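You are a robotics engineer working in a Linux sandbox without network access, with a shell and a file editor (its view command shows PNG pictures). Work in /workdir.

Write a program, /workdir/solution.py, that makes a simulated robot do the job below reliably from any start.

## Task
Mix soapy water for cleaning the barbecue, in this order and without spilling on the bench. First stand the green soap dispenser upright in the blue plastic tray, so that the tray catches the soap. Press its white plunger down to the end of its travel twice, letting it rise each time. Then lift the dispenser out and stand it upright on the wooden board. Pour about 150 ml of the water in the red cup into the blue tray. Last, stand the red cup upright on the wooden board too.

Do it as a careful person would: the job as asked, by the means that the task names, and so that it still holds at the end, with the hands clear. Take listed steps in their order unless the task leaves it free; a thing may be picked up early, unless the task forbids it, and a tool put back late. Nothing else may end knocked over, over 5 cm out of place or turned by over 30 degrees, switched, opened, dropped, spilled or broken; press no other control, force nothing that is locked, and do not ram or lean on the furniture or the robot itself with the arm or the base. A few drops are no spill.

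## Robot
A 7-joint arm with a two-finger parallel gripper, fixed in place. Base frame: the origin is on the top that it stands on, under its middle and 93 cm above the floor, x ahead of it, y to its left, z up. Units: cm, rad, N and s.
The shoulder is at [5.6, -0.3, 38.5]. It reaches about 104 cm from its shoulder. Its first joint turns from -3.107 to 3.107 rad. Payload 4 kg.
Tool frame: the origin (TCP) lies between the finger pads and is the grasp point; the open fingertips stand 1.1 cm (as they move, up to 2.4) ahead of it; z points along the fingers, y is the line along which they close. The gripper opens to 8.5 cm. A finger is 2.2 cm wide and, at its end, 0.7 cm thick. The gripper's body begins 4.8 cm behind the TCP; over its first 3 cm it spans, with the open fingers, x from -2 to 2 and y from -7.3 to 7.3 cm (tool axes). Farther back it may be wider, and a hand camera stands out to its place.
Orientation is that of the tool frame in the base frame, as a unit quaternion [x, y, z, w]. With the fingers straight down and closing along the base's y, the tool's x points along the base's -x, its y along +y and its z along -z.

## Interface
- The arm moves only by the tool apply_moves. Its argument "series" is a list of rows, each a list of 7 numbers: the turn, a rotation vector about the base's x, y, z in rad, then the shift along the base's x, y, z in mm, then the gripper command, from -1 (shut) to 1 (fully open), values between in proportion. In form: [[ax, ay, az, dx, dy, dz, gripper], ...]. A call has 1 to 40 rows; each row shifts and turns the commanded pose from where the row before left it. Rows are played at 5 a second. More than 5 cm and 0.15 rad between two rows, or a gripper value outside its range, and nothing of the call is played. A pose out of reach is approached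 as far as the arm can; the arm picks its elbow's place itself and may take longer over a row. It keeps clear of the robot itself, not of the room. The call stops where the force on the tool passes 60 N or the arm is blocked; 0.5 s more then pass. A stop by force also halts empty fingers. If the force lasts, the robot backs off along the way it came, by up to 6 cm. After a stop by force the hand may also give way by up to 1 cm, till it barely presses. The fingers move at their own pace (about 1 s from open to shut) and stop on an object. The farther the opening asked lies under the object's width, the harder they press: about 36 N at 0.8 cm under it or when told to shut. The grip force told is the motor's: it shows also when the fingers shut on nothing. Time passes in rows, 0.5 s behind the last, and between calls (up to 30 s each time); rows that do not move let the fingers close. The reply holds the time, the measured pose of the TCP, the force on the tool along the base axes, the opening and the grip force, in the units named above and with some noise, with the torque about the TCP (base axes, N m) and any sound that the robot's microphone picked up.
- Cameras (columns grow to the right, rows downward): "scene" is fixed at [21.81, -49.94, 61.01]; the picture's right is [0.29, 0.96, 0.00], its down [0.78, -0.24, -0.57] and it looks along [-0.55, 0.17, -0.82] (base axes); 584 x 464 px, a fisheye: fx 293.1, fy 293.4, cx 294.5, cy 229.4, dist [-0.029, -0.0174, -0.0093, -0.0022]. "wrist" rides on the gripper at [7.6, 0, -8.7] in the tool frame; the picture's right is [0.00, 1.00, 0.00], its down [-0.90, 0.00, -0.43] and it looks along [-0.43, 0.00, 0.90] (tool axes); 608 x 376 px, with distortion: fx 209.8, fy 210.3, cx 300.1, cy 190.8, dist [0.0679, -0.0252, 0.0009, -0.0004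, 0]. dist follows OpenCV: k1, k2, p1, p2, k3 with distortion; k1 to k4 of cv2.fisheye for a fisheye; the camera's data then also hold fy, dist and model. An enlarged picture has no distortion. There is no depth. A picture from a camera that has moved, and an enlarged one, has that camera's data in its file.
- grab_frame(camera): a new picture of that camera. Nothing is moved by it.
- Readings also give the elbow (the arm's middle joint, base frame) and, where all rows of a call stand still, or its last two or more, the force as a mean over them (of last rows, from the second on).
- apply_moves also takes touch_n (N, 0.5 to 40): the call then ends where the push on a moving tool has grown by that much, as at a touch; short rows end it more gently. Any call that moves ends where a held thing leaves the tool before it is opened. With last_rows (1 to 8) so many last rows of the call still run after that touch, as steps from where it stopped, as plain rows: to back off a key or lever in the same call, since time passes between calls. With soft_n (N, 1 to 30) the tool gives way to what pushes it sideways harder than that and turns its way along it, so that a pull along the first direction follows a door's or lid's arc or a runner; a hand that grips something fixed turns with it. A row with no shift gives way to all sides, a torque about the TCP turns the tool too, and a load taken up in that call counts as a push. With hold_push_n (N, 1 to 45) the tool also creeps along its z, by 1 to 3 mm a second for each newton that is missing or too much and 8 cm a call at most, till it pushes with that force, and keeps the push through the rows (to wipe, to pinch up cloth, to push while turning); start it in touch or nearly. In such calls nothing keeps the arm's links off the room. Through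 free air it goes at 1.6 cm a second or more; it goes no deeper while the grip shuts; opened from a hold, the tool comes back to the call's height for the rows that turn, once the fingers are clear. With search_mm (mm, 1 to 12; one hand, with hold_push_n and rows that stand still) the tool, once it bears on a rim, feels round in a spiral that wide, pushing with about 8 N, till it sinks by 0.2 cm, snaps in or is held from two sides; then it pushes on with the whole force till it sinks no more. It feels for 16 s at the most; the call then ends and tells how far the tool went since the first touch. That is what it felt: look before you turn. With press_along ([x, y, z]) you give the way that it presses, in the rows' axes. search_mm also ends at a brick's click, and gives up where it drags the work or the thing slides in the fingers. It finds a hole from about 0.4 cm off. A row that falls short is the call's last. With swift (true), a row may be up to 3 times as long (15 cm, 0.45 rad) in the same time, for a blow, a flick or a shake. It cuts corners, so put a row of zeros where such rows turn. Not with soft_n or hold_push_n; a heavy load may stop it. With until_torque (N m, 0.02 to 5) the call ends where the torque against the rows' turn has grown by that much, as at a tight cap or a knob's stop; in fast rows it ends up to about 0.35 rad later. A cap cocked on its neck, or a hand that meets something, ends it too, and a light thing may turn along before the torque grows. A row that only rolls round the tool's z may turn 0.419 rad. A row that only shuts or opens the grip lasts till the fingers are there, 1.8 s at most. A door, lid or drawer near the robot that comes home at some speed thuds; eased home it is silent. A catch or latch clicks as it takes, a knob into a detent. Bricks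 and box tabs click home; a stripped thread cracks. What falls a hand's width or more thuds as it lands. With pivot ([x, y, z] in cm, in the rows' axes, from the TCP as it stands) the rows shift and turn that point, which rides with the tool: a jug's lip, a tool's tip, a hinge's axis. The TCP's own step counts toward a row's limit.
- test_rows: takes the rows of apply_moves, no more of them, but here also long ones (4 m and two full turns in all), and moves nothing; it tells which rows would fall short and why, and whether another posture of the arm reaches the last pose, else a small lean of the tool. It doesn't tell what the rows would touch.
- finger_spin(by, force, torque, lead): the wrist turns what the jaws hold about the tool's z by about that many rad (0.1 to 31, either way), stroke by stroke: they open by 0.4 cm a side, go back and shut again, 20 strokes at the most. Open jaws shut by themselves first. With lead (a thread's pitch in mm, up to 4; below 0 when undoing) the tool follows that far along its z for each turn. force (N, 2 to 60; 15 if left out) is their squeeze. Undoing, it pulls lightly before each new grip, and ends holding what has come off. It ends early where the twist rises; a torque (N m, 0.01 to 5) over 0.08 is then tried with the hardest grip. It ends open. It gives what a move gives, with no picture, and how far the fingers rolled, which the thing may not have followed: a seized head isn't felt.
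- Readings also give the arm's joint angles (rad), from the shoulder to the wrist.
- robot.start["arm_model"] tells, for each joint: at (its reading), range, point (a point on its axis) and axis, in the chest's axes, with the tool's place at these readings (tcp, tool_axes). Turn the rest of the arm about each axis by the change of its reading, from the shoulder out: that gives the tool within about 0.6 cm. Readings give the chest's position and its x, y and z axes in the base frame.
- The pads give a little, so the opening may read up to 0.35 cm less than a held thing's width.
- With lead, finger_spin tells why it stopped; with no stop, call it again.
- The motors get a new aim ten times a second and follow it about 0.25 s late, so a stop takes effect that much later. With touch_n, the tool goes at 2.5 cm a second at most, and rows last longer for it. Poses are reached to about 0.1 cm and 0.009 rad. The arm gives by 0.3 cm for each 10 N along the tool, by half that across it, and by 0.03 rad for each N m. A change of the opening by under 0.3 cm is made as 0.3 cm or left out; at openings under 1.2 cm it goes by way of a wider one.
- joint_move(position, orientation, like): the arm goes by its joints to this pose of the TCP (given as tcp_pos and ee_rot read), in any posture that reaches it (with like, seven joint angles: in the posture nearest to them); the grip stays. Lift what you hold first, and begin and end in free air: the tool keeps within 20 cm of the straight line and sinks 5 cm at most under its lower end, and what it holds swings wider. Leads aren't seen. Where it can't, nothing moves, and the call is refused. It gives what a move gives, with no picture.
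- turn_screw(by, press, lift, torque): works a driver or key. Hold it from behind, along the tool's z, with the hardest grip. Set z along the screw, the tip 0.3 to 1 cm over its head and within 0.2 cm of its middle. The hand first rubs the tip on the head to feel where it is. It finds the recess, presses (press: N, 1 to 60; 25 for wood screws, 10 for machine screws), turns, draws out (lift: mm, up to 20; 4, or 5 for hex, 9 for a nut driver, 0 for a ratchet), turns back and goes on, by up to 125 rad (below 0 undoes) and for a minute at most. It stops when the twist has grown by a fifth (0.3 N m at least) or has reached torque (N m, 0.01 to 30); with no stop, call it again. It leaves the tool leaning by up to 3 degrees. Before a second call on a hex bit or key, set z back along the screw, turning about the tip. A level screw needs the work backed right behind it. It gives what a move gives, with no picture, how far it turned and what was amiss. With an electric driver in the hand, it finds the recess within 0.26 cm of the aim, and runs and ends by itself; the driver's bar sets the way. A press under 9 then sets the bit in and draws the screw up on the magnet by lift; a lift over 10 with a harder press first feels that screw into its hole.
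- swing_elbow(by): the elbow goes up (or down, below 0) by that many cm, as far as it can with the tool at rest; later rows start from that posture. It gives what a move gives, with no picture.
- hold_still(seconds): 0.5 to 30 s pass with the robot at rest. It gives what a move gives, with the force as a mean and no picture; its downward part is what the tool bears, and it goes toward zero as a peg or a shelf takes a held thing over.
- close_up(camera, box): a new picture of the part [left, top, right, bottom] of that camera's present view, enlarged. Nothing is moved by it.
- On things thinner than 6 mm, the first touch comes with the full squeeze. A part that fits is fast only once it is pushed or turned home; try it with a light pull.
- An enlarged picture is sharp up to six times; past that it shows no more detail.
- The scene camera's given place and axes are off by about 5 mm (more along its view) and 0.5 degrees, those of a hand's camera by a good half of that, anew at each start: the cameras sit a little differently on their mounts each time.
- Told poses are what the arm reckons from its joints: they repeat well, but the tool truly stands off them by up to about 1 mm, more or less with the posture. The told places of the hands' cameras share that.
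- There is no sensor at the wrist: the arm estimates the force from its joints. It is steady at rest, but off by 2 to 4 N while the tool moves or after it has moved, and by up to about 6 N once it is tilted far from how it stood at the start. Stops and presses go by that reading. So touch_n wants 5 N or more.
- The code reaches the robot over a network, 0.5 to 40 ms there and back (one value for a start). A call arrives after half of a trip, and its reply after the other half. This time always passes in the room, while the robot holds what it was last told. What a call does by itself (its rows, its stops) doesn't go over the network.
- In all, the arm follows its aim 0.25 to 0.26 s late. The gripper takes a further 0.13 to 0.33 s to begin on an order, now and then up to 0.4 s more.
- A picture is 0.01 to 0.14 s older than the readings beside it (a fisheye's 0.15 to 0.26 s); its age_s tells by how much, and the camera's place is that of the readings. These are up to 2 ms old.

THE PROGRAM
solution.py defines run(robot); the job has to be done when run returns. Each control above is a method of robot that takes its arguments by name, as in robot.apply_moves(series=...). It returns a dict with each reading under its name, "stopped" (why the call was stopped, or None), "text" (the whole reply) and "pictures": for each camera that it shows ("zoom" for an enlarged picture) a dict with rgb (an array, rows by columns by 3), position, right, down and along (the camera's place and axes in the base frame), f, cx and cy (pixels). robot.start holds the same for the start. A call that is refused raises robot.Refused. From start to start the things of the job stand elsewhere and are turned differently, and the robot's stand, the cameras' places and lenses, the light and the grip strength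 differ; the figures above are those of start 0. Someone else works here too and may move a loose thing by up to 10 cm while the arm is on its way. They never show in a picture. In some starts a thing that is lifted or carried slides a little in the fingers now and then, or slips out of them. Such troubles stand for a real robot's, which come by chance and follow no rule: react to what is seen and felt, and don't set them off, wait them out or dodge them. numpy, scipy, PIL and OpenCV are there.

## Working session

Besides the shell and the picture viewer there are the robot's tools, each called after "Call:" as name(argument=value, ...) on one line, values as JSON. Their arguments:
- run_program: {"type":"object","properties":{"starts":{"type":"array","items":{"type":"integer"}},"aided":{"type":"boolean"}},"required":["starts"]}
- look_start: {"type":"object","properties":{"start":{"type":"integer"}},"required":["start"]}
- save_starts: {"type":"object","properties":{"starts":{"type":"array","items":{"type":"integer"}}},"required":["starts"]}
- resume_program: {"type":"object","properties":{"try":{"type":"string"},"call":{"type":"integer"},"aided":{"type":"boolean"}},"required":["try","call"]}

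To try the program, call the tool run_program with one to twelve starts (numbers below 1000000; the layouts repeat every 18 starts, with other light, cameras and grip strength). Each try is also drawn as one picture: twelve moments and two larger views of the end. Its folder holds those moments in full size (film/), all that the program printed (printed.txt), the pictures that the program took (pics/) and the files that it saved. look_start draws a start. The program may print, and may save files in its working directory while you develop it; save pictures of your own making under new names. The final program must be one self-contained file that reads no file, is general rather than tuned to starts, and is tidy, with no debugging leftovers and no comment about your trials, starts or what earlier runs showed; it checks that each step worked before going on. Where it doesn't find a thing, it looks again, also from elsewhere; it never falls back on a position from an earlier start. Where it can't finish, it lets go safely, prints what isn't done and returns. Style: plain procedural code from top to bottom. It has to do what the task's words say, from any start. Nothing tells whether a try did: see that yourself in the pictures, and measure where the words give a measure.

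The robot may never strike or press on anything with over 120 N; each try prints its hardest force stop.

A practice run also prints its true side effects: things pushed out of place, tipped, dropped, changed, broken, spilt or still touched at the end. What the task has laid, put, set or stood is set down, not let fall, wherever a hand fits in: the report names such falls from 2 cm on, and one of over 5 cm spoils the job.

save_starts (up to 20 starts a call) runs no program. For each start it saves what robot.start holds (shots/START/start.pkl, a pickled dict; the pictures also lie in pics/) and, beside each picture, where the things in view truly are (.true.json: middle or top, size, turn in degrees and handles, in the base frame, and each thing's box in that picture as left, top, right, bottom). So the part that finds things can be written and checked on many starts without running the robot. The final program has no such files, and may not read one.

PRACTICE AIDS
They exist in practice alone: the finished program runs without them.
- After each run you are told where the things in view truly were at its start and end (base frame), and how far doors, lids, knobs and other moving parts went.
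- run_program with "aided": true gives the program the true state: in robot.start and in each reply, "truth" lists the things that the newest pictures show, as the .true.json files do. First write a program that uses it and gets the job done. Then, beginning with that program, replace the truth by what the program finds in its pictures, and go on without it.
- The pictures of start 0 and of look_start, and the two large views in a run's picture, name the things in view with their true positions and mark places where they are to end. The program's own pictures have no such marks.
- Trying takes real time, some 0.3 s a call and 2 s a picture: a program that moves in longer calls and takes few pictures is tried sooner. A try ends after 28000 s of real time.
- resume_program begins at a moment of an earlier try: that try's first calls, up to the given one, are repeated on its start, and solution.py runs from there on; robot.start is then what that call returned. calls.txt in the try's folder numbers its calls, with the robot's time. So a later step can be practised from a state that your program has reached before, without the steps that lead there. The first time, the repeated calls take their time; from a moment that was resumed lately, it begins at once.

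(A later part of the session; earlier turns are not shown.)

```bash
cd /workdir && ls && ls parts dev && cat build.sh && wc -l parts/* && cat parts/55_upright.py
```

```text
build.sh
dev
ov.py
parts
pics
runs
shots
solution.py
start0
dev:
BENCH.pkl
TH.pkl
b1.py
b2.py
base.py
boxed.py
bt1.py
bt2.py
bt3.py
bt4.py
bt5.py
bt6.py
c303.py
c306.py
c408.py
cal_pour.py
cam.py
collect_held.py
cs1.py
cs2.py
cs3.py
cup1024.png
dbg.sh
ducktest.py
ed.py
fake.py
final_a.py
final_b.py
final_c.py
final_d.py
fing.py
hang.pkl
hang1.py
hang2.py
hang3.py
hang4.py
head1.png
head1.py
head2.py
head3.py
head4.py
held_s.pkl
ih1.py
ih2.py
ih3.py
inhand.py
kin.py
lean2.py
lib.py
low1051.png
lv1.py
lv2.py
mast.py
mont.py
netgap.py
nets.py
nets2.py
nets3.py
netstart.py
odd.sh
only_survey.py
over.png
over.py
over2.py
over3.py
pe1.py
pl1.py
probe_level.py
ref.py
reg.py
rl.py
rw.py
rw2.py
s1073.png
sc1.py
sc2.py
sheet.png
sheet.py
slipouts.py
slipouts.txt
slips.py
slips038.png
steep.py
sv.py
t1.py
t10.py
t11.py
t12.py
t2.py
t3.py
t4.py
t5.py
t6.py
t7.py
t8.py
t9.py
tail.py
tail_hang.py
tail_hang2.py
tail_r1.py
tail_r2.py
tail_r3.py
top.pkl
top1.py
top2.py
top3.py
topple.py
touch.pkl
tq.py
tr1.py
tr2.py
upr.py
wv.py
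zm.py

parts:
10_head.py
20_kin.py
30_see.py
40_move.py
50_task.py
55_upright.py
60_pour.py
90_run.py
#!/bin/bash
cd /workdir; cat parts/*.py "$@" > solution.py; python -c "import ast;ast.parse(open('solution.py').read())"; wc -l solution.py
   88 parts/10_head.py
  273 parts/20_kin.py
  272 parts/30_see.py
  313 parts/40_move.py
  333 parts/50_task.py
   94 parts/55_upright.py
  112 parts/60_pour.py
   29 parts/90_run.py
 1514 total


# ---------------------------------------------------------------- a toppled dispenser

def axes_about(axis):
    """A thing's axes with its z along the given axis and its x as far down as can be."""
    down = axis[2] * axis - UP + 1e-6 * np.roll(axis, 1)
    down /= np.linalg.norm(down)
    return np.column_stack([down, np.cross(axis, down), axis])


def toppled_fit(views, middle, axis, steps, turn_too=True):
    """The dispenser's middle and axis, refined by its outline in several pictures, and the fit's quality."""
    body = corners("dispenser", np.zeros(4)) - BALANCE * UP
    for step, turning in zip(*combinations(steps, range(1 + turn_too))):
        axes, edges, effects = axes_about(axis), [], []
        for view in views:
            points, normals = hull_outline(view, middle + body @ axes.T)
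            edges.append(edges_across(view, likeness(view, "dispenser"), points, normals, step)
                         * in_sight(view, points)[:, None])
            effects.append(np.cross(points - middle, normals) @ axes[:, :2] / BALANCE if turning else normals)
        motion, quality = best_motion(np.vstack(edges), np.vstack(effects))
        if turning:
            axis = Rotation.from_rotvec(axes[:, :2] @ motion * step / BALANCE).apply(axis)
        else:
            middle = middle + step * motion
    return middle, axis, quality


def toppled_pose(views, near):
    """The middle and the axis of the dispenser, however it lies near a place, and the fit's quality."""
    x, y, z = combinations(near[0] + np.arange(-25, 26), near[1] + np.arange(-25, 26), np.arange(3.5, 10))
    points = np.stack([x, y, z], -1)[None]
    green = sum(sampled(view, cv2.GaussianBlur(likeness(view, "dispenser"), (0, 0), 9), points) for view in views)
    heading, rise = combinations(HEADINGS[::3], [0.0, 0.55, 1.1, 1.55])
    fits = [toppled_fit(views, points[0, green.argmax()] + 0.8 * axis, axis, [0.3])
            for axis in np.cos(rise)[:, None] * level(heading) + np.sin(rise)[:, None] * UP]
    fits = [toppled_fit(views, *fit[:2], [0.2, 0.15, 0.1, 0.1]) for fit in sorted(fits, key=lambda fit: -fit[2])[:8]]
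    white = [np.mean([sampled(view, likeness(view, "white"), (middle + (SPOUT_HEIGHT - BALANCE) * axis)[None, None])
                      for view in views]) for middle, axis, _ in fits]
    return fits[np.argmax([fit[2] + 0.15 * head for fit, head in zip(fits, white)])]


def righting_ways(job, middle, axis):
    """Ways to grip the toppled dispenser at its middle, with the hand camera toward its head, and to lift it."""
    dip, roll = combinations(GRIP_DIPS["dispenser"][:4], HEADINGS)
    tool = (axes_about(axis) @ facing(roll, dip))[:, None]
    back, up = np.array([[1, 0.5, 0, 0], [0, 0, 0, 12]])[..., None]
    tcp = middle - STAND_OFF * back * tool[..., 2] + up * UP
    if support_at(job, middle) == "tray":
        job = dict(job, things={name: place for name, place in job["things"].items() if name != "tray"})
    return stances(job, tcp, tool, 4 * np.abs(tool[:, 0, 2, 1]) + 3 * np.abs(dip - 0.45), "dispenser", dip=dip)


def right_it(job, middle, axis):
    """Take the toppled dispenser, swing it upright and stand it on the bench."""
    way = travel(job, righting_ways(job, middle, axis))
    if way is None:
        raise RuntimeError("found no way to the toppled dispenser")
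    middle, axis, _ = toppled_fit([picture(job)], middle, axis, [0.15, 0.06], turn_too=False)
    tool = way["tool"][0]
    if not glide(job, middle - STAND_OFF * tool[:, 2], tool, 0.5) and not glide(job, middle, tool, 0.5, touch_n=8):
        set_grip(job, squeeze("dispenser"))
    if abs(job["width"] - GRIP_WIDTH["dispenser"]) > 0.5:
        let_go(job)
        return
    axes = facing(0.0, way["dip"]).T
    job["held"] = {"name": "dispenser", "dip": way["dip"], "turn": 0.0, "axes": axes, "foot": -BALANCE * axes[:, 2],
                   "upright": False}
    del job["things"]["dispenser"]
    glide(job, way["tcp"][-1], tool, 1.0)
    put_down(job)


def set_upright(job):
    """Look from several sides at the dispenser, which may have fallen, and see to it that it stands."""
    for _ in range(4):
        near, views = job["things"]["dispenser"][:3], []
        for _ in range(3):
            if go_and_see(job, near + 4 * UP, [38.0, 46.0], [view["position"] for view in views]):
                views.append(picture(job))
        middle, axis, quality = toppled_pose(views, near) if len(views) > 1 else (near, UP, 0.0)
        if quality < 0.3:
            survey(job, [picture(job, "scene"), picture(job)])
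            continue
        for name in ("tray", "board"):
            update_things(job, views[-1], name)
        foot = SUPPORTS[support_at(job, middle)][0]
        job["things"]["dispenser"] = np.array([*middle[:2], foot, job["things"]["dispenser"][3]])
        place, quality = located(views, "dispenser", middle, 4, foot, lambda place: True)
        if axis[2] > 0.98 or (quality > 0.55 and spout_turn(views, place)[1] > 0.4):
            return
        right_it(job, middle, axis)
    raise RuntimeError("could not set the toppled dispenser upright")
```

```bash
cd /workdir && cat parts/50_task.py
```

```text
# ---------------------------------------------------------------- ways to take and to set down

def steepness(dip):
    """From 0 to 1 for the steep grips that are kept for cramped places; they lie up to 1 cm higher on the thing."""
    return ramp(np.asarray(dip), 0.67, 0.8)


def grip_track(name, foot, heading, dip, support, held=None):
    """Poses from the stand-off in to the grip on a standing thing, and from there straight up."""
    tool = facing(heading, dip)
    height = GRIP_HEIGHT[name] + steepness(dip)[..., None]
    grip = foot - tool @ held["foot"] if held else foot + height * UP - GRIP_SHORT * level(heading)
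    back, up = np.array([[1, 0.6, 0.3, 0, 0], [0, 0, 0, 0, 1]])[..., None]
    tool = tool[..., None, :, :]
    return grip[..., None, :] - STAND_OFF * back * tool[..., 2] + SUPPORTS[support][1] * up * UP, tool


def spout_cost(turn, dip):
    """Cost of how near the hand comes to the plunger and the spout, turned that far from the hand's heading."""
    tcp, tool = grip_track("dispenser", np.zeros(3), -turn, dip, "bench")
    hand = tcp[:, 3, None] + HAND[:, :3] @ tool[:, 0].swapaxes(-1, -2)
    top = np.array(LOADS["dispenser"])[6:]
    gap = (np.linalg.norm(hand[:, :, None] - top[:, :3], axis=-1) - HAND[:, 3:] - top[:, 3]).min((1, 2))
    # Over the fingers or the hand, the spout would catch if the dispenser slipped.
    catching = np.interp(np.abs(wrapped(turn)), [1.0, 1.5, 2.1], [0.0, 1.0, 7.0])
    return 1.5 * ramp(gap, 2.5, 0) ** 2 + BLOCKED * (gap < 0) + catching + 2.5 * steepness(dip)


def taking_ways(job, name):
    """Ways to grip a standing thing from the side, preferably not from where it was just missed.

    A grip is told by its dip and by the thing's turn in the hand.
    """
    place = job["things"][name]
    dip, heading = combinations(GRIP_DIPS[name], HEADINGS)
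    turn = place[3] - heading
    extra = spout_cost(turn, dip) if name == "dispenser" else 0 * dip
    tcp, tool = grip_track(name, place[:3], heading, dip, support_at(job, place))
    for stand_off in job["misses"]:
        extra = extra + 1.5 * ramp(np.linalg.norm(tcp[:, 0] - stand_off, axis=1), 8, 2)
    return stances(job, tcp, tool, extra, name, dip=dip, turn=turn, heading=heading)


def tray_ways(job, name, dips, turns):
    """Ways to stand the dispenser in the tray, its spout over the tray's longer part, for each grip."""
    tray = job["things"]["tray"]
    dip, turn, axis, askew = combinations(np.unique(dips), np.unique(turns), tray[3] + np.array([0, np.pi]),
                                          np.radians([-40, -28, -14, 0, 14, 28, 40]))
    foot = tray[:3] - 3.2 * level(axis) - 1.2 * np.sin(askew)[:, None] * level(axis + np.pi / 2)
    foot = foot + SUPPORTS["tray"][0] * UP
    tcp, tool = grip_track(name, foot, axis + askew - turn, dip, "tray", job["held"])
    return stances(job, tcp[:, ::-1], tool, 4 * askew ** 2, name, dip=dip, turn=turn, foot=foot)


def board_ways(job, name, dips, turns=None):
    """Ways to stand a thing well within the board, where it lies on the bench, and apart from the other thing."""
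    things = job["things"]
    dip, x, y, heading = combinations(np.unique(dips), [-11.0, -5.5, 0.0, 5.5, 11.0], [-5.5, 0.0, 5.5],
                                      HEADINGS[::1 if np.size(dips) == 1 else 2])
    foot = things["board"][:3] + np.column_stack([x, y, 0 * x + SUPPORTS["board"][0]]) @ spin(UP, things["board"][3]).T
    edge = outside(*local(things["bench"], foot)[:, :2].T, *SHAPES["bench"][0][1:])
    extra = 0.3 * (x / 11) ** 2 + 0.4 * (y / 5.5) ** 2 + 2 * ramp(edge, -9, -3) + BLOCKED * (edge > -3)
    if name == "cup" and "dispenser" in things:
        room = outside(*(local(things["dispenser"], foot)[:, :2] - [2, 0]).T, 6, 4, 4)
        extra = extra + ramp(room, 12, 6) + BLOCKED * (room < 6)
    elif name == "dispenser" and job["held"]:
        extra = extra + hindrance(job, foot, heading + job["held"]["turn"])
    tcp, tool = grip_track(name, foot, heading, dip, "board", job["held"])
    return stances(job, tcp[:, ::-1], tool, extra, name, dip=dip, foot=foot)


def bench_ways(job):
    """Ways to stand the held thing on a free part of the bench."""
    things, held = job["things"], job["held"]
    x, y, heading = combinations(np.arange(-75, 76, 6.0), [-14.0, -7.0, 0.0, 7.0, 14.0], HEADINGS[::3])
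    foot = things["bench"][:3] + np.column_stack([x, y, 0 * x]) @ spin(UP, things["bench"][3]).T
    extra = 0.03 * np.linalg.norm(foot - job["tcp"], axis=1)
    extra += BLOCKED * (outside(foot[:, 0] - STAND[0][0], foot[:, 1] - STAND[0][1], *STAND[0][3:6]) < 6)
    for name in set(things) - {"bench"}:
        extra += BLOCKED * (outside(*local(things[name], foot)[:, :2].T, *BLOCKS[name][0][1:4]) < 6)
    tcp, tool = grip_track(held["name"], foot, heading, held["dip"] + 0 * x, "bench", held)
    return stances(job, tcp[:, ::-1], tool, extra, held["name"], foot=foot)


def hindrance(job, foot, turn):
    """The cost of standing the cup on the board later, with the dispenser at each of these places."""
    cup = sorted_ways(board_ways(dict(job, held=None), "cup", GRIP_DIPS["cup"][:2]), 1500)
    cost = 0.0
    for point in (foot, foot + 0.7 * SPOUT_LENGTH * level(turn)):
        for back in (0, 8, 16, 24):
            room = cdist(point[:, :2], (cup["tcp"][:, 1] - back * cup["tool"][:, 1, :, 2])[:, :2])
            cost = np.maximum(cost, ramp(room, 18, 13) + 10 * ramp(room, 13, 8))
    return (cup["cost"] + cost).min(1, initial=BLOCKED / 2)


# ---------------------------------------------------------------- taking and setting down

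def unhook(job, held):
    """If the dispenser hangs on the open hand by its plunger or spout, stand it on the bench and get out from under."""
    view, tool = picture(job), job["tool"]
    foot = ON_THE_PALM - (PLUNGER_TOP - 0.5) * held["axes"][:, 2]
    _, on_palm = foot_by_plunger(view, job["tcp"] + tool @ foot, tool @ held["axes"])
    dark = np.sort(sampled(view, likeness(view, "dark"), job["tcp"] + KNUCKLES[None] @ tool.T)[0])
    if on_palm < 0.62 and np.median(dark) - dark[1] < 0.42:
        return
    job["held"] = dict(held, foot=foot)
    place = job["things"].pop("dispenser")
    way = travel(job, bench_ways(job))
    if way is not None:
        place[:3], tool = way["foot"], way["tool"][1]
        back = -level(np.arctan2(tool[1, 2], tool[0, 2]))
        # It hangs askew, and rocks toward the hand as it comes to stand.
        for away, down in ((0.0, 0.0), (2.5, 1.6), (7.0, 1.6), (12.0, -2.0)):
            glide(job, way["tcp"][1] + away * back - down * UP, tool, 0.3, touch_n=12)
    job["held"], job["things"]["dispenser"] = None, place


def let_go(job, distance=STAND_OFF):
    """Open the fingers, note where the held thing is left and draw back from it."""
    slipped, held, job["held"] = slipped_out(job), job["held"], None
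    if held:
        heading = np.arctan2(job["tool"][1, 2], job["tool"][0, 2])
        place = np.append(job["tcp"] + job["tool"] @ held["foot"], heading + held["turn"])
        place[2] = SUPPORTS[support_at(job, place)][0]
        job["things"][held["name"]] = place
    set_grip(job, OPEN)
    glide(job, job["tcp"] - distance * job["tool"][:, 2], job["tool"], 1.5)
    if slipped and held["name"] == "dispenser" and held["upright"]:
        unhook(job, held)


def close_in(job, name, way):
    """From the stand-off, look at a thing, close in on it and grip it.  Returns whether it is in the fingers."""
    for step in (1, 3):
        moved = settled_look(job, name)
        if moved is None or moved > 1.8:
            return False
        tcp, tool = grip_track(name, job["things"][name][:3], way["heading"], way["dip"], "bench")
        if glide(job, tcp[step], tool[0], 0.5, touch_n=6):
            return False
    set_grip(job, squeeze(name))
    return abs(job["width"] - GRIP_WIDTH[name]) < 0.6


def lift(job, height, way):
    """Lift the held thing's foot to a height.  Returns whether it is seen there.

    At the end of its reach the arm has to draw the thing nearer before it can lift it.
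    """
    held, tool = job["held"], way["tool"][0]
    nearer = 3 * max(shoulder_torque(job["arm"], job["q"], held["name"]) - MOST_TORQUE, 0)
    top = height - (tool @ held["foot"])[2]
    for _ in range(4):
        if nearer:
            glide(job, job["tcp"] + UP - nearer * level(way["heading"]), tool, 0.6)
        if not slipped_out(job):
            glide(job, np.append(job["tcp"][:2], top), tool, 1.0)
        if slipped_out(job) or job["tcp"][2] > top - 0.8:
            break
        nearer = 2.0
    return not slipped_out(job) and look_at_load(job) > height - 1.5


def take(job, name, next_ways):
    """Pick a thing up, with a grip that suits the ways that come next.  Returns whether it is held."""
    if not inspect(job, name):
        survey(job, [picture(job, "scene"), picture(job)])
        return False
    ways = taking_ways(job, name)
    way = travel(job, chained(ways, next_ways(job, name, ways["dip"], ways["turn"])))
    if way is None:
        raise RuntimeError(f"found no way to the {name}")
    if not close_in(job, name, way):
        job["misses"].append(way["tcp"][0])
        let_go(job, (job["tcp"] - way["tcp"][0]) @ job["tool"][:, 2])
        return False
    job["misses"].clear()
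    place = job["things"].pop(name)
    job["held"] = {"name": name, "dip": way["dip"], "turn": way["turn"], "axes": job["tool"].T @ spin(UP, place[3]),
                   "foot": (place[:3] - job["tcp"]) @ job["tool"], "upright": True}
    height = place[2] + SUPPORTS[support_at(job, place)][1]
    if lift(job, height, way):
        return True
    lower(job, np.append((job["tcp"] + job["tool"] @ job["held"]["foot"])[:2], place[2]), way["tool"][0])
    let_go(job)
    return False


def lower(job, foot, tool):
    """Lower the held thing till it stands with its foot at a place.  Returns whether it does."""
    if slipped_out(job):
        return False
    look_at_load(job)
    tcp = foot - tool @ job["held"]["foot"]
    glide(job, np.append(tcp[:2], job["tcp"][2]), tool, 0.5)
    if job["tcp"][2] > tcp[2] + 2.5:
        glide(job, tcp + 2.0 * UP, tool, 0.5, touch_n=8)
    # The force reading drifts while the arm moves, so a touch counts once the thing is low enough or goes no lower.
    for _ in range(6):
        before = job["tcp"][2]
        if slipped_out(job) or not glide(job, tcp - 2.0 * UP, tool, 0.25, touch_n=6) or slipped_out(job):
            return False
        if job["tcp"][2] < tcp[2] + 0.1:
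            return True
        if before - job["tcp"][2] < 0.3:
            return look_at_load(job) < foot[2] + 1.2
    return False


def carry(job, support, next_ways):
    """Carry the held thing to the start of a way at a support, looking whether the support is still in its place.

    Returns that way, or None if the thing has slipped out of the fingers.
    """
    held = job["held"]
    shift = scene_shift(job, support, picture(job, "scene"))
    for _ in range(4):
        ways = next_ways(job, held["name"], held["dip"], held["turn"])
        if (shift is None or shift > 1.2) and glimpse(job, support, ways):
            look_at_load(job)
            ways = next_ways(job, held["name"], held["dip"], held["turn"])
        way = travel(job, ways)
        if slipped_out(job):
            let_go(job, 8.0)
            return None
        if way is None:
            break
        shift = scene_shift(job, support, picture(job, "scene"))
        if shift is None or shift < 2.0:
            return way
    raise RuntimeError(f"could not bring the {held['name']} to the {support}")


def stands_on(job, name, support):
    """Whether a thing is seen upright and well within its support; in the tray, with its spout over it too."""
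    if not inspect(job, name):
        return False
    if update_things(job, job["view"], support) is None and not inspect(job, support):
        raise RuntimeError(f"did not see the {support}")
    place, under = job["things"][name], job["things"][support]
    margins = [(place[:3], 3.0)] + [(place[:3] + SPOUT_LENGTH * level(place[3]), 0.7)] * (support == "tray")
    return all(outside(*local(under, point)[:2], *SHAPES[support][0][1:]) < -margin for point, margin in margins)


def put_down(job):
    """Stand a held thing on a free part of the bench, or failing that right below, and let go of it."""
    if job["held"] and not slipped_out(job):
        way = travel(job, bench_ways(job))
        if way is None or not lower(job, way["foot"], way["tool"][1]):
            glide(job, job["tcp"] * [1, 1, 0] + 5 * UP, job["tool"], 0.4, touch_n=8)
    if job["held"]:
        let_go(job)


def stand(job, name, support):
    """See to it that a thing stands on the board or in the tray.  If it twice won't go down, it is gripped anew."""
    next_ways, balks = tray_ways if support == "tray" else board_ways, 0
    for attempt in range(8):
        if attempt and name == "dispenser" and not job["held"]:
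            set_upright(job)
        way = carry(job, support, next_ways) if job["held"] or take(job, name, next_ways) else None
        if way is None:
            continue
        if lower(job, way["foot"], way["tool"][1]):
            let_go(job)
            if stands_on(job, name, support):
                return
        elif slipped_out(job):
            let_go(job)
        else:
            tool = way["tool"][0]
            glide(job, way["foot"] + SUPPORTS[support][1] * UP - tool @ job["held"]["foot"], tool, 1.0)
            job["scene"].pop(support, None)
            balks += 1
            if balks % 2 == 0:
                put_down(job)
    raise RuntimeError(f"could not stand the {name} on the {support}")


# ---------------------------------------------------------------- pumping

def press_track(job, heading, dip, heights):
    """Poses that hold the lower edge of the shut fingertips at heights over the middle of the plunger."""
    tool = facing(heading, dip)[..., None, :, :]
    top = job["things"]["dispenser"][:3] + PLUNGER_TOP * UP
    return top + np.outer(heights, UP) - tool @ FINGERTIP, tool


def stroke(job, way):
    """Press the plunger till it sinks no more, then let it rise.  Returns whether it went its whole travel."""
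    (above, top, pressed), (tool,) = press_track(job, way["heading"], way["dip"], [3.0, 0.0, -PLUNGER_TRAVEL])
    glide(job, above, tool, 1.0)
    wait(job, 0.5)
    rest, at_end = job["force"][2], False
    if not glide(job, pressed, tool, 0.3):
        for _ in range(14):
            before = job["tcp"][2]
            noted(job, job["robot"].apply_moves(series=[[0, 0, 0, 0, 0, dz, job["grip"]] for dz in (-2, 0, 0)]))
            push, depth = job["force"][2] - rest, top[2] - job["tcp"][2]
            at_end = push > 16 and before - job["tcp"][2] < 0.06 and abs(depth - PLUNGER_TRAVEL) < 0.6
            if at_end or push > 30 or depth > PLUNGER_TRAVEL + 0.8:
                break
    glide(job, above, tool, 0.5)
    wait(job, 2.0)
    return at_end


def pump(job):
    """Press the plunger down to the end of its travel twice."""
    heading, dip = combinations(HEADINGS, np.radians([55.0, 70.0, 85.0]))
    strokes, extra = 0, ramp(dip, 1.5, 0.9)
    for _ in range(6):
        tcp, tool = press_track(job, heading, dip, [12.0, 6.0, 0.0, -2.0])
        way = travel(job, stances(job, tcp, tool, extra, "dispenser", heading=heading, dip=dip))
        if way is None:
            break
        # If another try is needed, it is made with the camera elsewhere.
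        extra = extra + 2 * ramp(np.linalg.norm((tool[:, 0] - way["tool"][0]) @ CAMERA, axis=1), 9, 3)
        moved = settled_look(job, "dispenser")
        if moved is None or moved > 1.8:
            if not stands_on(job, "dispenser", "tray"):
                stand(job, "dispenser", "tray")
            continue
        set_grip(job, SHUT)
        while strokes < 2 and stroke(job, way):
            strokes += 1
        glide(job, way["tcp"][0], way["tool"][0])
        set_grip(job, OPEN)
        if strokes == 2:
            return
    raise RuntimeError(f"pressed the plunger {strokes} of 2 times")
```

```bash
cd /workdir && cat parts/10_head.py parts/30_see.py
```

```text
"""Mix soapy water: dispenser into the tray, two pumps, dispenser onto the board,
150 ml from the cup into the tray, cup onto the board.  Units: cm, rad, N, ml.

The state of the work is kept in one dict, `job`.  The place of a thing is
[x, y, z of its foot, turn]; the dispenser's turn is the direction of its spout.
"""
import cv2
import numpy as np
from scipy.spatial.distance import cdist
from scipy.spatial.transform import Rotation

UP = np.array([0.0, 0.0, 1.0])
AROUND = np.array([(np.cos(a), np.sin(a), 0.0) for a in np.radians(np.arange(3.75, 360, 7.5))])
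POUR_ML = 150.0

# Shapes, as slices: height, half length, half width, radius of the corners.
SHAPES = {
    "bench": [(0.0, 82.5, 25.0, 0.5)],
    "board": [(0.0, 18.0, 12.5, 1.0), (2.2, 18.0, 12.5, 1.0)],
    "tray": [(0.0, 9.7, 6.6, 1.5), (5.05, 10.8, 7.8, 1.9), (5.8, 10.8, 7.8, 1.9)],
    "dispenser": [(0.0, 3.6, 3.6, 3.6), (0.6, 3.7, 3.7, 3.7), (9.9, 3.7, 3.7, 3.7), (12.3, 1.8, 1.8, 1.8)],
    "cup": [(0.0, 2.8, 2.8, 2.8), (10.0, 3.7, 3.7, 3.7)],
    "bottle": [(8.5, 3.4, 2.3, 2.3), (11.0, 3.95, 2.3, 2.3), (13.5, 3.5, 2.2, 2.2), (19.0, 1.3, 1.3, 1.3)],
}
# Near its foot a glossy thing takes on the colour of what it stands on; between these heights it does not.
CLEAR_HEIGHTS = {"tray": (4.5, 7.0), "dispenser": (4.0, 11.6), "cup": (3.0, 11.0), "bottle": (9.2, 18.7)}
TURN_STEPS = {"bench": 1.5, "board": 6, "tray": 6, "bottle": 30}  # degrees between the turns that are tried
PLUNGER_TOP, PLUNGER_RADIUS, PLUNGER_TRAVEL = 17.6, 1.6, 1.3
SPOUT_LENGTH, SPOUT_HEIGHT = 8.3, 16.8
BALANCE = 6.0  # the height of the dispenser's middle
CUP_HEIGHT, CUP_MOUTH = 10.0, 3.56
CUP_INSIDE = ([0.4, CUP_HEIGHT], [2.71, CUP_MOUTH])  # heights and radii
OVER_THE_LIP = 17.0  # ml that stand higher than the lip when the flow stops
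MOST_TILT = 1.45

# What the arm keeps clear of, as upright blocks: offset along the turn, half length, half width, radius, height.
BLOCKS = {
    "bench": [(0.0, 82.5, 25.0, 0.5, 0.3)],
    "unknown": [(0.0, 82.5, 25.0, 0.5, 23.5)],
    "board": [(0.0, 18.0, 12.5, 1.0, 2.5)],
    "tray": [(0.0, 11.1, 8.1, 1.9, 5.9)],
    "dispenser": [(0.0, 4.4, 4.4, 4.4, 12.0), (3.5, 5.8, 2.2, 2.2, 18.2)],
    "cup": [(0.0, 4.3, 4.3, 4.3, 10.5)],
    "bottle": [(0.0, 5.0, 5.0, 5.0, 23.5)],
}
# The robot's own plate, column and mast, and the blind spot behind the mast:
# x, y, turn, half length, half width, radius, height.
STAND = [(0.0, 4.5, 0.0, 11.5, 17.5, 1.0, 10.5), (6.0, 0.0, 0.0, 7.0, 7.0, 7.0, 45.0),
         (-6.5, 17.0, 0.0, 4.0, 4.0, 4.0, 95.0), (-17.0, 12.0, 0.0, 7.0, 9.0, 6.0, 23.5)]
# The hand as balls in the tool frame: x, y, z, radius.
HAND = np.array([(0, 4.6, 0, 1.2), (0, -4.6, 0, 1.2), (0, 5.2, -3, 1.7), (0, -5.2, -3, 1.7), (0, 5.2, -6.3, 2.2),
                 (0, -5.2, -6.3, 2.2), (0, 0, -11.5, 4.1), (0, 0, -15.5, 4.2), (0, 0, -20, 4.4), (0, 0, -25.5, 4.6),
                 (8.1, 0, -10, 2.0), (5.3, 0, -11.5, 1.2), (6, 2.6, -15.6, 2.3), (6, -2.6, -15.6, 2.3),
                 (-4, 0, -10.2, 2.6)])
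PAD = ([-0.98, 0.98], [4.25, 5.03], [-2.5, 1.04])  # an open finger's end, as bounds in x, y and z
FINGERTIP = np.array([-1.1, 0.0, 2.3])  # the lower edge of the shut fingers' ends
# Points on the open hand's dark pads and knuckles, as its camera sees them.
KNUCKLES = np.vstack([np.linspace((1.5, side * 3.7, -4.1), (1.5, side * y, z), 8)
                      for side in (-1, 1) for y, z in [(3.65, -0.6), (6.5, -4.6), (2.9, -5.6)]])
ON_THE_PALM = np.array([2.4, 0.0, -4.45])  # the plunger's middle when it is caught on the edge of the palm
# A carried thing as balls in its own frame.
LOADS = {
    "dispenser": [(2, 0, 2, 2.4), (-2, 0, 2, 2.4), (0, 2, 2, 2.4), (0, -2, 2, 2.4), (0, 0, 7.5, 4.3), (0, 0, 12.5, 2.4),
                  (0, 0, 16.4, 2.0), (2.8, 0, 16.7, 1.3), (5.2, 0, 16.7, 1.3), (7.6, 0, 16.3, 1.5)],
    "cup": [(0, 0, 2.5, 3.6), (0, 0, 8.5, 4.2)],
}
# Joint angles between which straight moves keep the arm's posture.
EASY_LOW = np.array([-2.85, -2.0, -2.7, 0.17, -2.7, -1.85, -2.7])
EASY_HIGH = np.array([2.15, 2.0, 2.7, 2.35, 2.7, 1.85, 2.7])
WEIGHTS = {None: 0.0, "dispenser": 5.5, "cup": 2.8}
MOST_TORQUE = 34.3  # N m that the shoulder lifts
BLOCKED = 50.0  # the cost from which a posture or a path is not used

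CAMERA = np.array([7.6, 0.0, -8.7])  # the hand camera in the tool frame
CAMERA_ALONG, CAMERA_DOWN = np.array([-0.43, 0.0, 0.9]), np.array([-0.9, 0.0, -0.43])
# The least quality of fit at which a thing counts as seen.
SEEN = {"tray": 0.55, "board": 0.2, "dispenser": 0.38, "cup": 0.48, "bottle": 0.3}

HEADINGS = np.radians(np.arange(0, 360, 10.0))
GRIP_DIPS = {"dispenser": np.radians([17, 22, 27, 33, 42, 48]), "cup": np.radians([16, 23, 30, 38])}
GRIP_HEIGHT = {"dispenser": 7.6, "cup": 7.2}
GRIP_WIDTH = {"dispenser": 7.45, "cup": 7.05}
LEAST_WIDTH = {"dispenser": 6.9, "cup": 5.8}  # at a smaller opening the thing is no longer in the fingers
GRIP_SHORT = 0.3  # the TCP stays this far short of a thing's axis
STAND_OFF = 12.0
# For each support: the height at which things stand on it, and how far they are lifted to clear it.
SUPPORTS = {"tray": (0.4, 8.5), "board": (2.2, 4.5), "bench": (0.0, 5.5)}
OPEN, SHUT = 1.0, -1.0


# ---------------------------------------------------------------- pictures

def project(view, points):
    """Pixel places of points, and whether they lie in the picture."""
    offset = points - view["position"]
    x, y, z = offset @ view["right"], offset @ view["down"], offset @ view["along"]
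    k = view.get("dist", np.zeros(4))
    if view.get("model") == "fisheye":
        radius = np.hypot(x, y) + 1e-9
        angle = np.arctan2(radius, z)
        scale = angle * np.polyval([*k[3::-1], 1], angle ** 2) / radius
        x, y, inside = x * scale, y * scale, angle < 1.03
    else:
        x, y = x / np.maximum(z, 0.1), y / np.maximum(z, 0.1)
        square = x * x + y * y
        scale, inside = 1 + k[0] * square + k[1] * square ** 2, (z > 0.5) & (square < 3)
        x, y = (x * scale + 2 * k[2] * x * y + k[3] * (square + 2 * x * x),
                y * scale + 2 * k[3] * x * y + k[2] * (square + 2 * y * y))
    u, v = view["cx"] + view["f"] * x, view["cy"] + view.get("fy", view["f"]) * y
    rows, columns = view["rgb"].shape[:2]
    return u, v, inside & (u > 0) & (u < columns - 1) & (v > 0) & (v < rows - 1)


def in_sight(view, points):
    """Whether points lie in the picture with no part of the robot before them."""
    rays = points - view["position"]
    length = np.linalg.norm(rays, axis=-1, keepdims=True)
    centres, radii = view["balls"]
    centres = centres - view["position"]
    along = rays / length @ centres.T
    hidden = (along > 0) & (along < length) & ((centres ** 2).sum(1) - along ** 2 < radii ** 2)
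    return project(view, points)[2] & ~hidden.any(-1)


def likeness(view, name):
    """How well each pixel's colour fits a thing, from 0 to 1."""
    if name not in view["maps"]:
        smooth = cv2.GaussianBlur(view["rgb"].astype(np.float32) / 255, (0, 0), 0.6)
        hue, colour, light = cv2.split(cv2.cvtColor(smooth, cv2.COLOR_RGB2HSV))
        hue = np.where(hue > 300, hue - 360, hue)
        if name == "tray":
            fit = ramp(np.abs(hue - 232), 40, 25) * ramp(colour, 0.2, 0.5)
        elif name in ("cup", "bottle"):
            fit = ramp(np.abs(hue + 5), 34, 20) * ramp(colour, 0.15, 0.45)
        elif name == "dispenser":
            fit = ramp(np.abs(hue - 132), 68, 36) * ramp(colour, 0.1, 0.22) * ramp(light, 0.2, 0.32)
            # In full sun its green is cut off at the top of the scale, and only a slight lack of red is left.
            red, green, blue = cv2.split(smooth)
            sunlit = ramp(green, 0.93, 0.98) * ramp(green - red, 0.02, 0.07) * ramp(green - blue, -0.06, -0.02)
            fit = np.maximum(fit, sunlit)
        elif name == "board":
            fit = ramp(hue + 68 * colour, 84, 62) * ramp(hue, 14, 22) * ramp(colour, 0.18, 0.28)
        elif name == "bench":
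            fit = ramp(np.abs(hue - 48), 22, 14) * ramp(colour, 0.26, 0.4) - 0.6 * ramp(colour, 0.28, 0.18)
            fit = fit * ramp(light, 0.2, 0.35)
        elif name == "water":
            fit = (smooth[..., 1] + smooth[..., 2]) / (2 * smooth[..., 0] + 0.01)
        elif name == "white":
            fit = ramp(colour, 0.35, 0.1) * ramp(light, 0.25, 0.45)
        else:
            fit = -np.log(light + 0.05) / 2
        view["maps"][name] = fit.astype(np.float32)
    return view["maps"][name]


def sampled(view, image, points):
    """An image's values at the places of a two-dimensional array of points."""
    u, v, _ = project(view, points)
    return cv2.remap(image, u.astype(np.float32), v.astype(np.float32), cv2.INTER_LINEAR, None, cv2.BORDER_REPLICATE)


# ---------------------------------------------------------------- finding things

def guesses(views, name, centre, reach, foot, count):
    """Likely places of a thing within reach of a centre, from the pictures laid flat at its heights."""
    step = 2.0 if name == "bench" else 1.0
    _, length, width, _ = np.max(SHAPES[name], axis=0)
    margin = np.ceil((np.hypot(length, width) + 3) / step)
    cells = step * np.arange(-margin - reach // step, margin + reach // step + 1)
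    x, y = np.meshgrid(centre[0] + cells, centre[1] + cells)
    layers = []
    for height, *slab in (SHAPES[name] if name in CLEAR_HEIGHTS else SHAPES[name][-1:]):
        points = np.stack([x, y, np.full_like(x, foot + height)], -1)
        seen = [in_sight(view, points) for view in views]
        total = sum(sampled(view, likeness(view, name), points) * mask for view, mask in zip(views, seen))
        layers.append(((total / (sum(seen) + 0.3)).astype(np.float32), slab))
    u, v = np.meshgrid(*[step * np.arange(-margin, margin + 1)] * 2)
    turns = np.radians(np.arange(0, 180, TURN_STEPS.get(name, 180)))
    scores = np.zeros((len(turns),) + x.shape, np.float32)
    for i, turn in enumerate(turns):
        for layer, slab in layers:
            distance = outside(u * np.cos(turn) + v * np.sin(turn), v * np.cos(turn) - u * np.sin(turn), *slab)
            inner, band = ramp(distance, step / 2, -step / 2), ramp(np.abs(distance - 1.5 * step), 1.5 * step, step / 2)
            kernel = inner / inner.sum() - (0.3 if name == "bench" else 0.8) * band / band.sum()
            scores[i] += cv2.filter2D(layer, -1, kernel.astype(np.float32))
    best = np.where(np.hypot(x - centre[0], y - centre[1]) <= reach, scores.max(0), -9)
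    places = []
    while len(places) < count and best.max() > -9:
        cell = np.unravel_index(best.argmax(), best.shape)
        places.append(np.array([x[cell], y[cell], foot, turns[scores[:, cell[0], cell[1]].argmax()]]))
        best[np.hypot(x - x[cell], y - y[cell]) < 4] = -9
    return places


def hull_outline(view, body):
    """Points on a convex body's outline as a camera sees it, and the outward directions across the line of sight."""
    rays = body - view["position"]
    middle = (rays / np.linalg.norm(rays, axis=1, keepdims=True)).mean(0)
    plane = np.linalg.svd(middle[None])[2][1:]
    hull = cv2.convexHull((100 * rays @ plane.T / (rays @ middle)[:, None]).astype(np.float32), returnPoints=False)
    ring = rays[np.append(hull, hull[0])]
    ends = np.append(0, np.cumsum(np.linalg.norm(np.cross(ring[1:], ring[:-1]), axis=1)))
    marks = np.linspace(0, ends[-1], 110, endpoint=False)
    points = np.stack([np.interp(marks, ends, column) for column in ring.T], -1)
    normals = np.cross(points, np.diff(ring, axis=0)[np.searchsorted(ends, marks, "right") - 1])
    normals *= -np.sign(normals @ middle)[:, None] / np.linalg.norm(normals, axis=1, keepdims=True)
    return points + view["position"], normals


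def corners(name, place):
    """Points round the slices of a thing."""
    slices = [AROUND * radius + np.sign(AROUND) * [length - radius, width - radius, 0] + height * UP
              for height, length, width, radius in SHAPES[name]]
    return np.vstack(slices) @ spin(UP, place[3]).T + place[:3]


def outline(view, name, place):
    """The part of a thing's outline that shows its own colour."""
    points, normals = hull_outline(view, corners(name, place))
    low, high = CLEAR_HEIGHTS.get(name, (-1, 99))
    clear = (points[:, 2] > place[2] + low) & (points[:, 2] < place[2] + high)
    return points[clear], normals[clear]


def blank_cup(view, place):
    """Keep the cup from being taken for the washing-up bottle, which is as red."""
    points, normals = hull_outline(view, corners("cup", place))
    u, v, inside = project(view, points + 0.7 * normals)
    if inside.sum() > 2:
        ring = cv2.convexHull(np.column_stack([u, v])[inside].astype(np.int32))
        cv2.fillConvexPoly(likeness(view, "bottle"), ring, 0.0)


def edges_across(view, image, points, normals, step):
    """How sharply an image falls outward at 41 places across each outline point; 1 is a full step."""
    profiles = sampled(view, image, points[:, None] + step * np.arange(-20, 21)[:, None] * normals[:, None])
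    taps = np.arange(-7, 8) * np.exp(-np.arange(-7, 8) ** 2 / 12.5)
    return cv2.filter2D(profiles, -1, -(taps / taps[8:].sum())[None], borderType=cv2.BORDER_REPLICATE)


def best_motion(edges, effects):
    """The motion, in steps, that lays an outline on the strongest edges, and their mean strength.

    `effects` tells how far each kind of motion shifts each point outward.
    """
    motions = np.array(combinations(*[np.linspace(-5, 5, 15)] * effects.shape[1]))
    at = np.clip(20 + effects @ motions, 0, 39.99)
    whole, rows = at.astype(int), np.arange(len(edges))[:, None]
    score = (edges[rows, whole] * (1 - at % 1) + edges[rows, whole + 1] * (at % 1)).mean(0)
    best = np.argmax(score - 0.0003 * (motions ** 2).sum(0))
    return motions[:, best], score[best]


def fitted(view, name, place):
    """A thing's place refined by its outline in one picture, the fit's quality and the share of the outline seen.

    The share is that of the outline's hold on the place, in the direction in which most of it is hidden.
    """
    _, length, width, _ = np.max(SHAPES[name], axis=0)
    quality, share = 0.0, 0.0
    for step in (0.3, 0.15, 0.06):
        points, normals = outline(view, name, place)
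        seen = in_sight(view, points + 0.5 * normals) & in_sight(view, points - 0.5 * normals)
        if seen.sum() < 0.2 * len(seen) + 3:
            return place, 0.0, 0.0
        effects = normals[:, :2]
        if length != width:
            effects = np.column_stack([effects, (np.cross(UP, points - place[:3]) * normals).sum(1) / length])
        edges = edges_across(view, likeness(view, name), points[seen], normals[seen], step)
        motion, score = best_motion(edges, effects[seen])
        place = place + step * np.array([*motion[:2], 0, motion[2:].sum() / length])
        if step == 0.15:
            quality, share = score, np.linalg.svd(np.linalg.qr(effects)[0][seen])[1][-1] ** 2
    return place, quality, share


def located(views, name, centre, reach, foot, allowed):
    """The allowed place of a thing near a centre that the pictures agree on best, and its quality."""
    best, best_quality, count = None, 0.0, 4 + len(views) // 2
    for guess in list(filter(allowed, guesses(views, name, centre, reach, foot, 40)))[:count]:
        places, qualities, shares = map(np.array, zip(*[fitted(view, name, guess) for view in views]))
        nearness = np.array([30 / np.linalg.norm(view["position"] - guess[:3]) for view in views])
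        quality = (qualities * shares * nearness).sum() / ((shares * nearness).sum() + 0.03)
        if quality > best_quality:
            weights = (np.maximum(qualities, 0) * shares) ** 2 * nearness ** 3 + 1e-9
            best, best_quality = weights @ places / weights.sum(), quality
    return best, best_quality


def held_foot(view, name, foot, axes):
    """The foot of a held thing by where a picture shows its rim or shoulder, and the fit's quality."""
    qualities = []
    for step in (0.3, 0.12, 0.03):
        points, normals = hull_outline(view, foot + corners(name, np.zeros(4)) @ axes.T)
        upper = ((points - foot) @ axes[:, 2] > 8.9) & project(view, points + 0.3 * normals)[2]
        if upper.sum() < 10:
            return foot, 0.0
        edges = edges_across(view, likeness(view, name), points[upper], normals[upper], step)
        motion, quality = best_motion(edges, normals[upper])
        foot = foot + step * motion
        qualities.append(quality)
    return foot, np.mean(qualities)


def foot_by_plunger(view, foot, axes):
    """The foot of the held dispenser by how large its plunger looks from right above, and the fit's quality."""
    x, y, slide = combinations(np.linspace(-0.7, 0.7, 15), np.linspace(-0.7, 0.7, 15), np.arange(-1, 4, 0.15))
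    middles = foot + np.column_stack([x, y, PLUNGER_TOP - 0.5 - slide])[:, None] @ axes.T
    ring = PLUNGER_RADIUS * AROUND[::2] @ axes.T
    inner, outer = (sampled(view, likeness(view, "white"), middles + s * ring) for s in (0.92, 1.08))
    score = (inner - outer).mean(1)
    return foot - slide[score.argmax()] * axes[:, 2], score.max()


def spout_turn(views, place):
    """The direction of the dispenser's spout, and by how much it stands out from all others."""
    turns = np.radians(np.arange(0, 360, 2.0))
    line = place[:3] + SPOUT_HEIGHT * UP + np.linspace(2.5, SPOUT_LENGTH - 0.5, 14)[:, None] * level(turns)[:, None]
    score, total = 0.0, 0.05
    for view in views:
        own = fitted(view, "dispenser", place)
        points = line + own[0][:3] - place[:3]
        aside = np.cross(points - view["position"], level(turns)[:, None])
        aside *= 1.0 / np.linalg.norm(aside, axis=-1, keepdims=True)
        left, middle, right = (sampled(view, likeness(view, "white"), points + s * aside) for s in (-1, 0, 1))
        sight = view["position"] - place[:3] - SPOUT_HEIGHT * UP
        weight = own[1] * max(sight[2], 0) * 30 / (sight @ sight)
        ridge = middle - np.maximum(left, right) + 0.3 * (middle - (left + right) / 2) + 0.2 * middle
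        score, total = score + weight * (ridge * in_sight(view, points)).mean(1), total + weight
    best = np.argmax(score)
    others = np.abs(wrapped(turns - turns[best])) > 0.35
    return turns[best], (score[best] - score[others].max()) / total


def camera_shift(view):
    """How far the hand camera sits from its told place, in the tool frame, by where it shows the open fingertips."""
    shift = np.zeros(3)
    for step in (0.12, 0.08, 0.05, 0.02):
        pads = [np.transpose(combinations(*PAD)) * [1, side, 1] - shift for side in (-1, 1)]
        outlines = [hull_outline(view, view["tcp"] + pad @ view["tool"].T) for pad in pads]
        points, normals = map(np.vstack, zip(*outlines))
        x, _, z = ((points - view["tcp"]) @ view["tool"] + shift).T
        free = z > np.where(x > 0, 0.0, -1.5)
        edges = edges_across(view, likeness(view, "dark"), points[free], normals[free], step)
        shift = shift + step * best_motion(edges, -normals[free] @ view["tool"])[0]
    return shift


def as_view(job, shot, on_hand):
    """A picture with what is needed to read it: the arm's place and the parts of the robot that hide things."""
    centres, radii = arm_balls(job, job["q"])
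    posts = np.array([(x, y, z, radius - 1) for x, y, _, _, _, radius, top in STAND[1:3] for z in np.arange(9, top, 3)])
    centres, radii = np.vstack([centres, posts[:, :3]]), np.append(radii, posts[:, 3])
    view = dict(shot)
    view.update(maps={}, tcp=job["tcp"], tool=job["tool"])
    if on_hand:
        view["position"] = view["position"] + view["tool"] @ job["camera_shift"]
    apart = np.linalg.norm(centres - view["position"], axis=1) > radii + 1
    view["balls"] = centres[apart], radii[apart]
    return view
```

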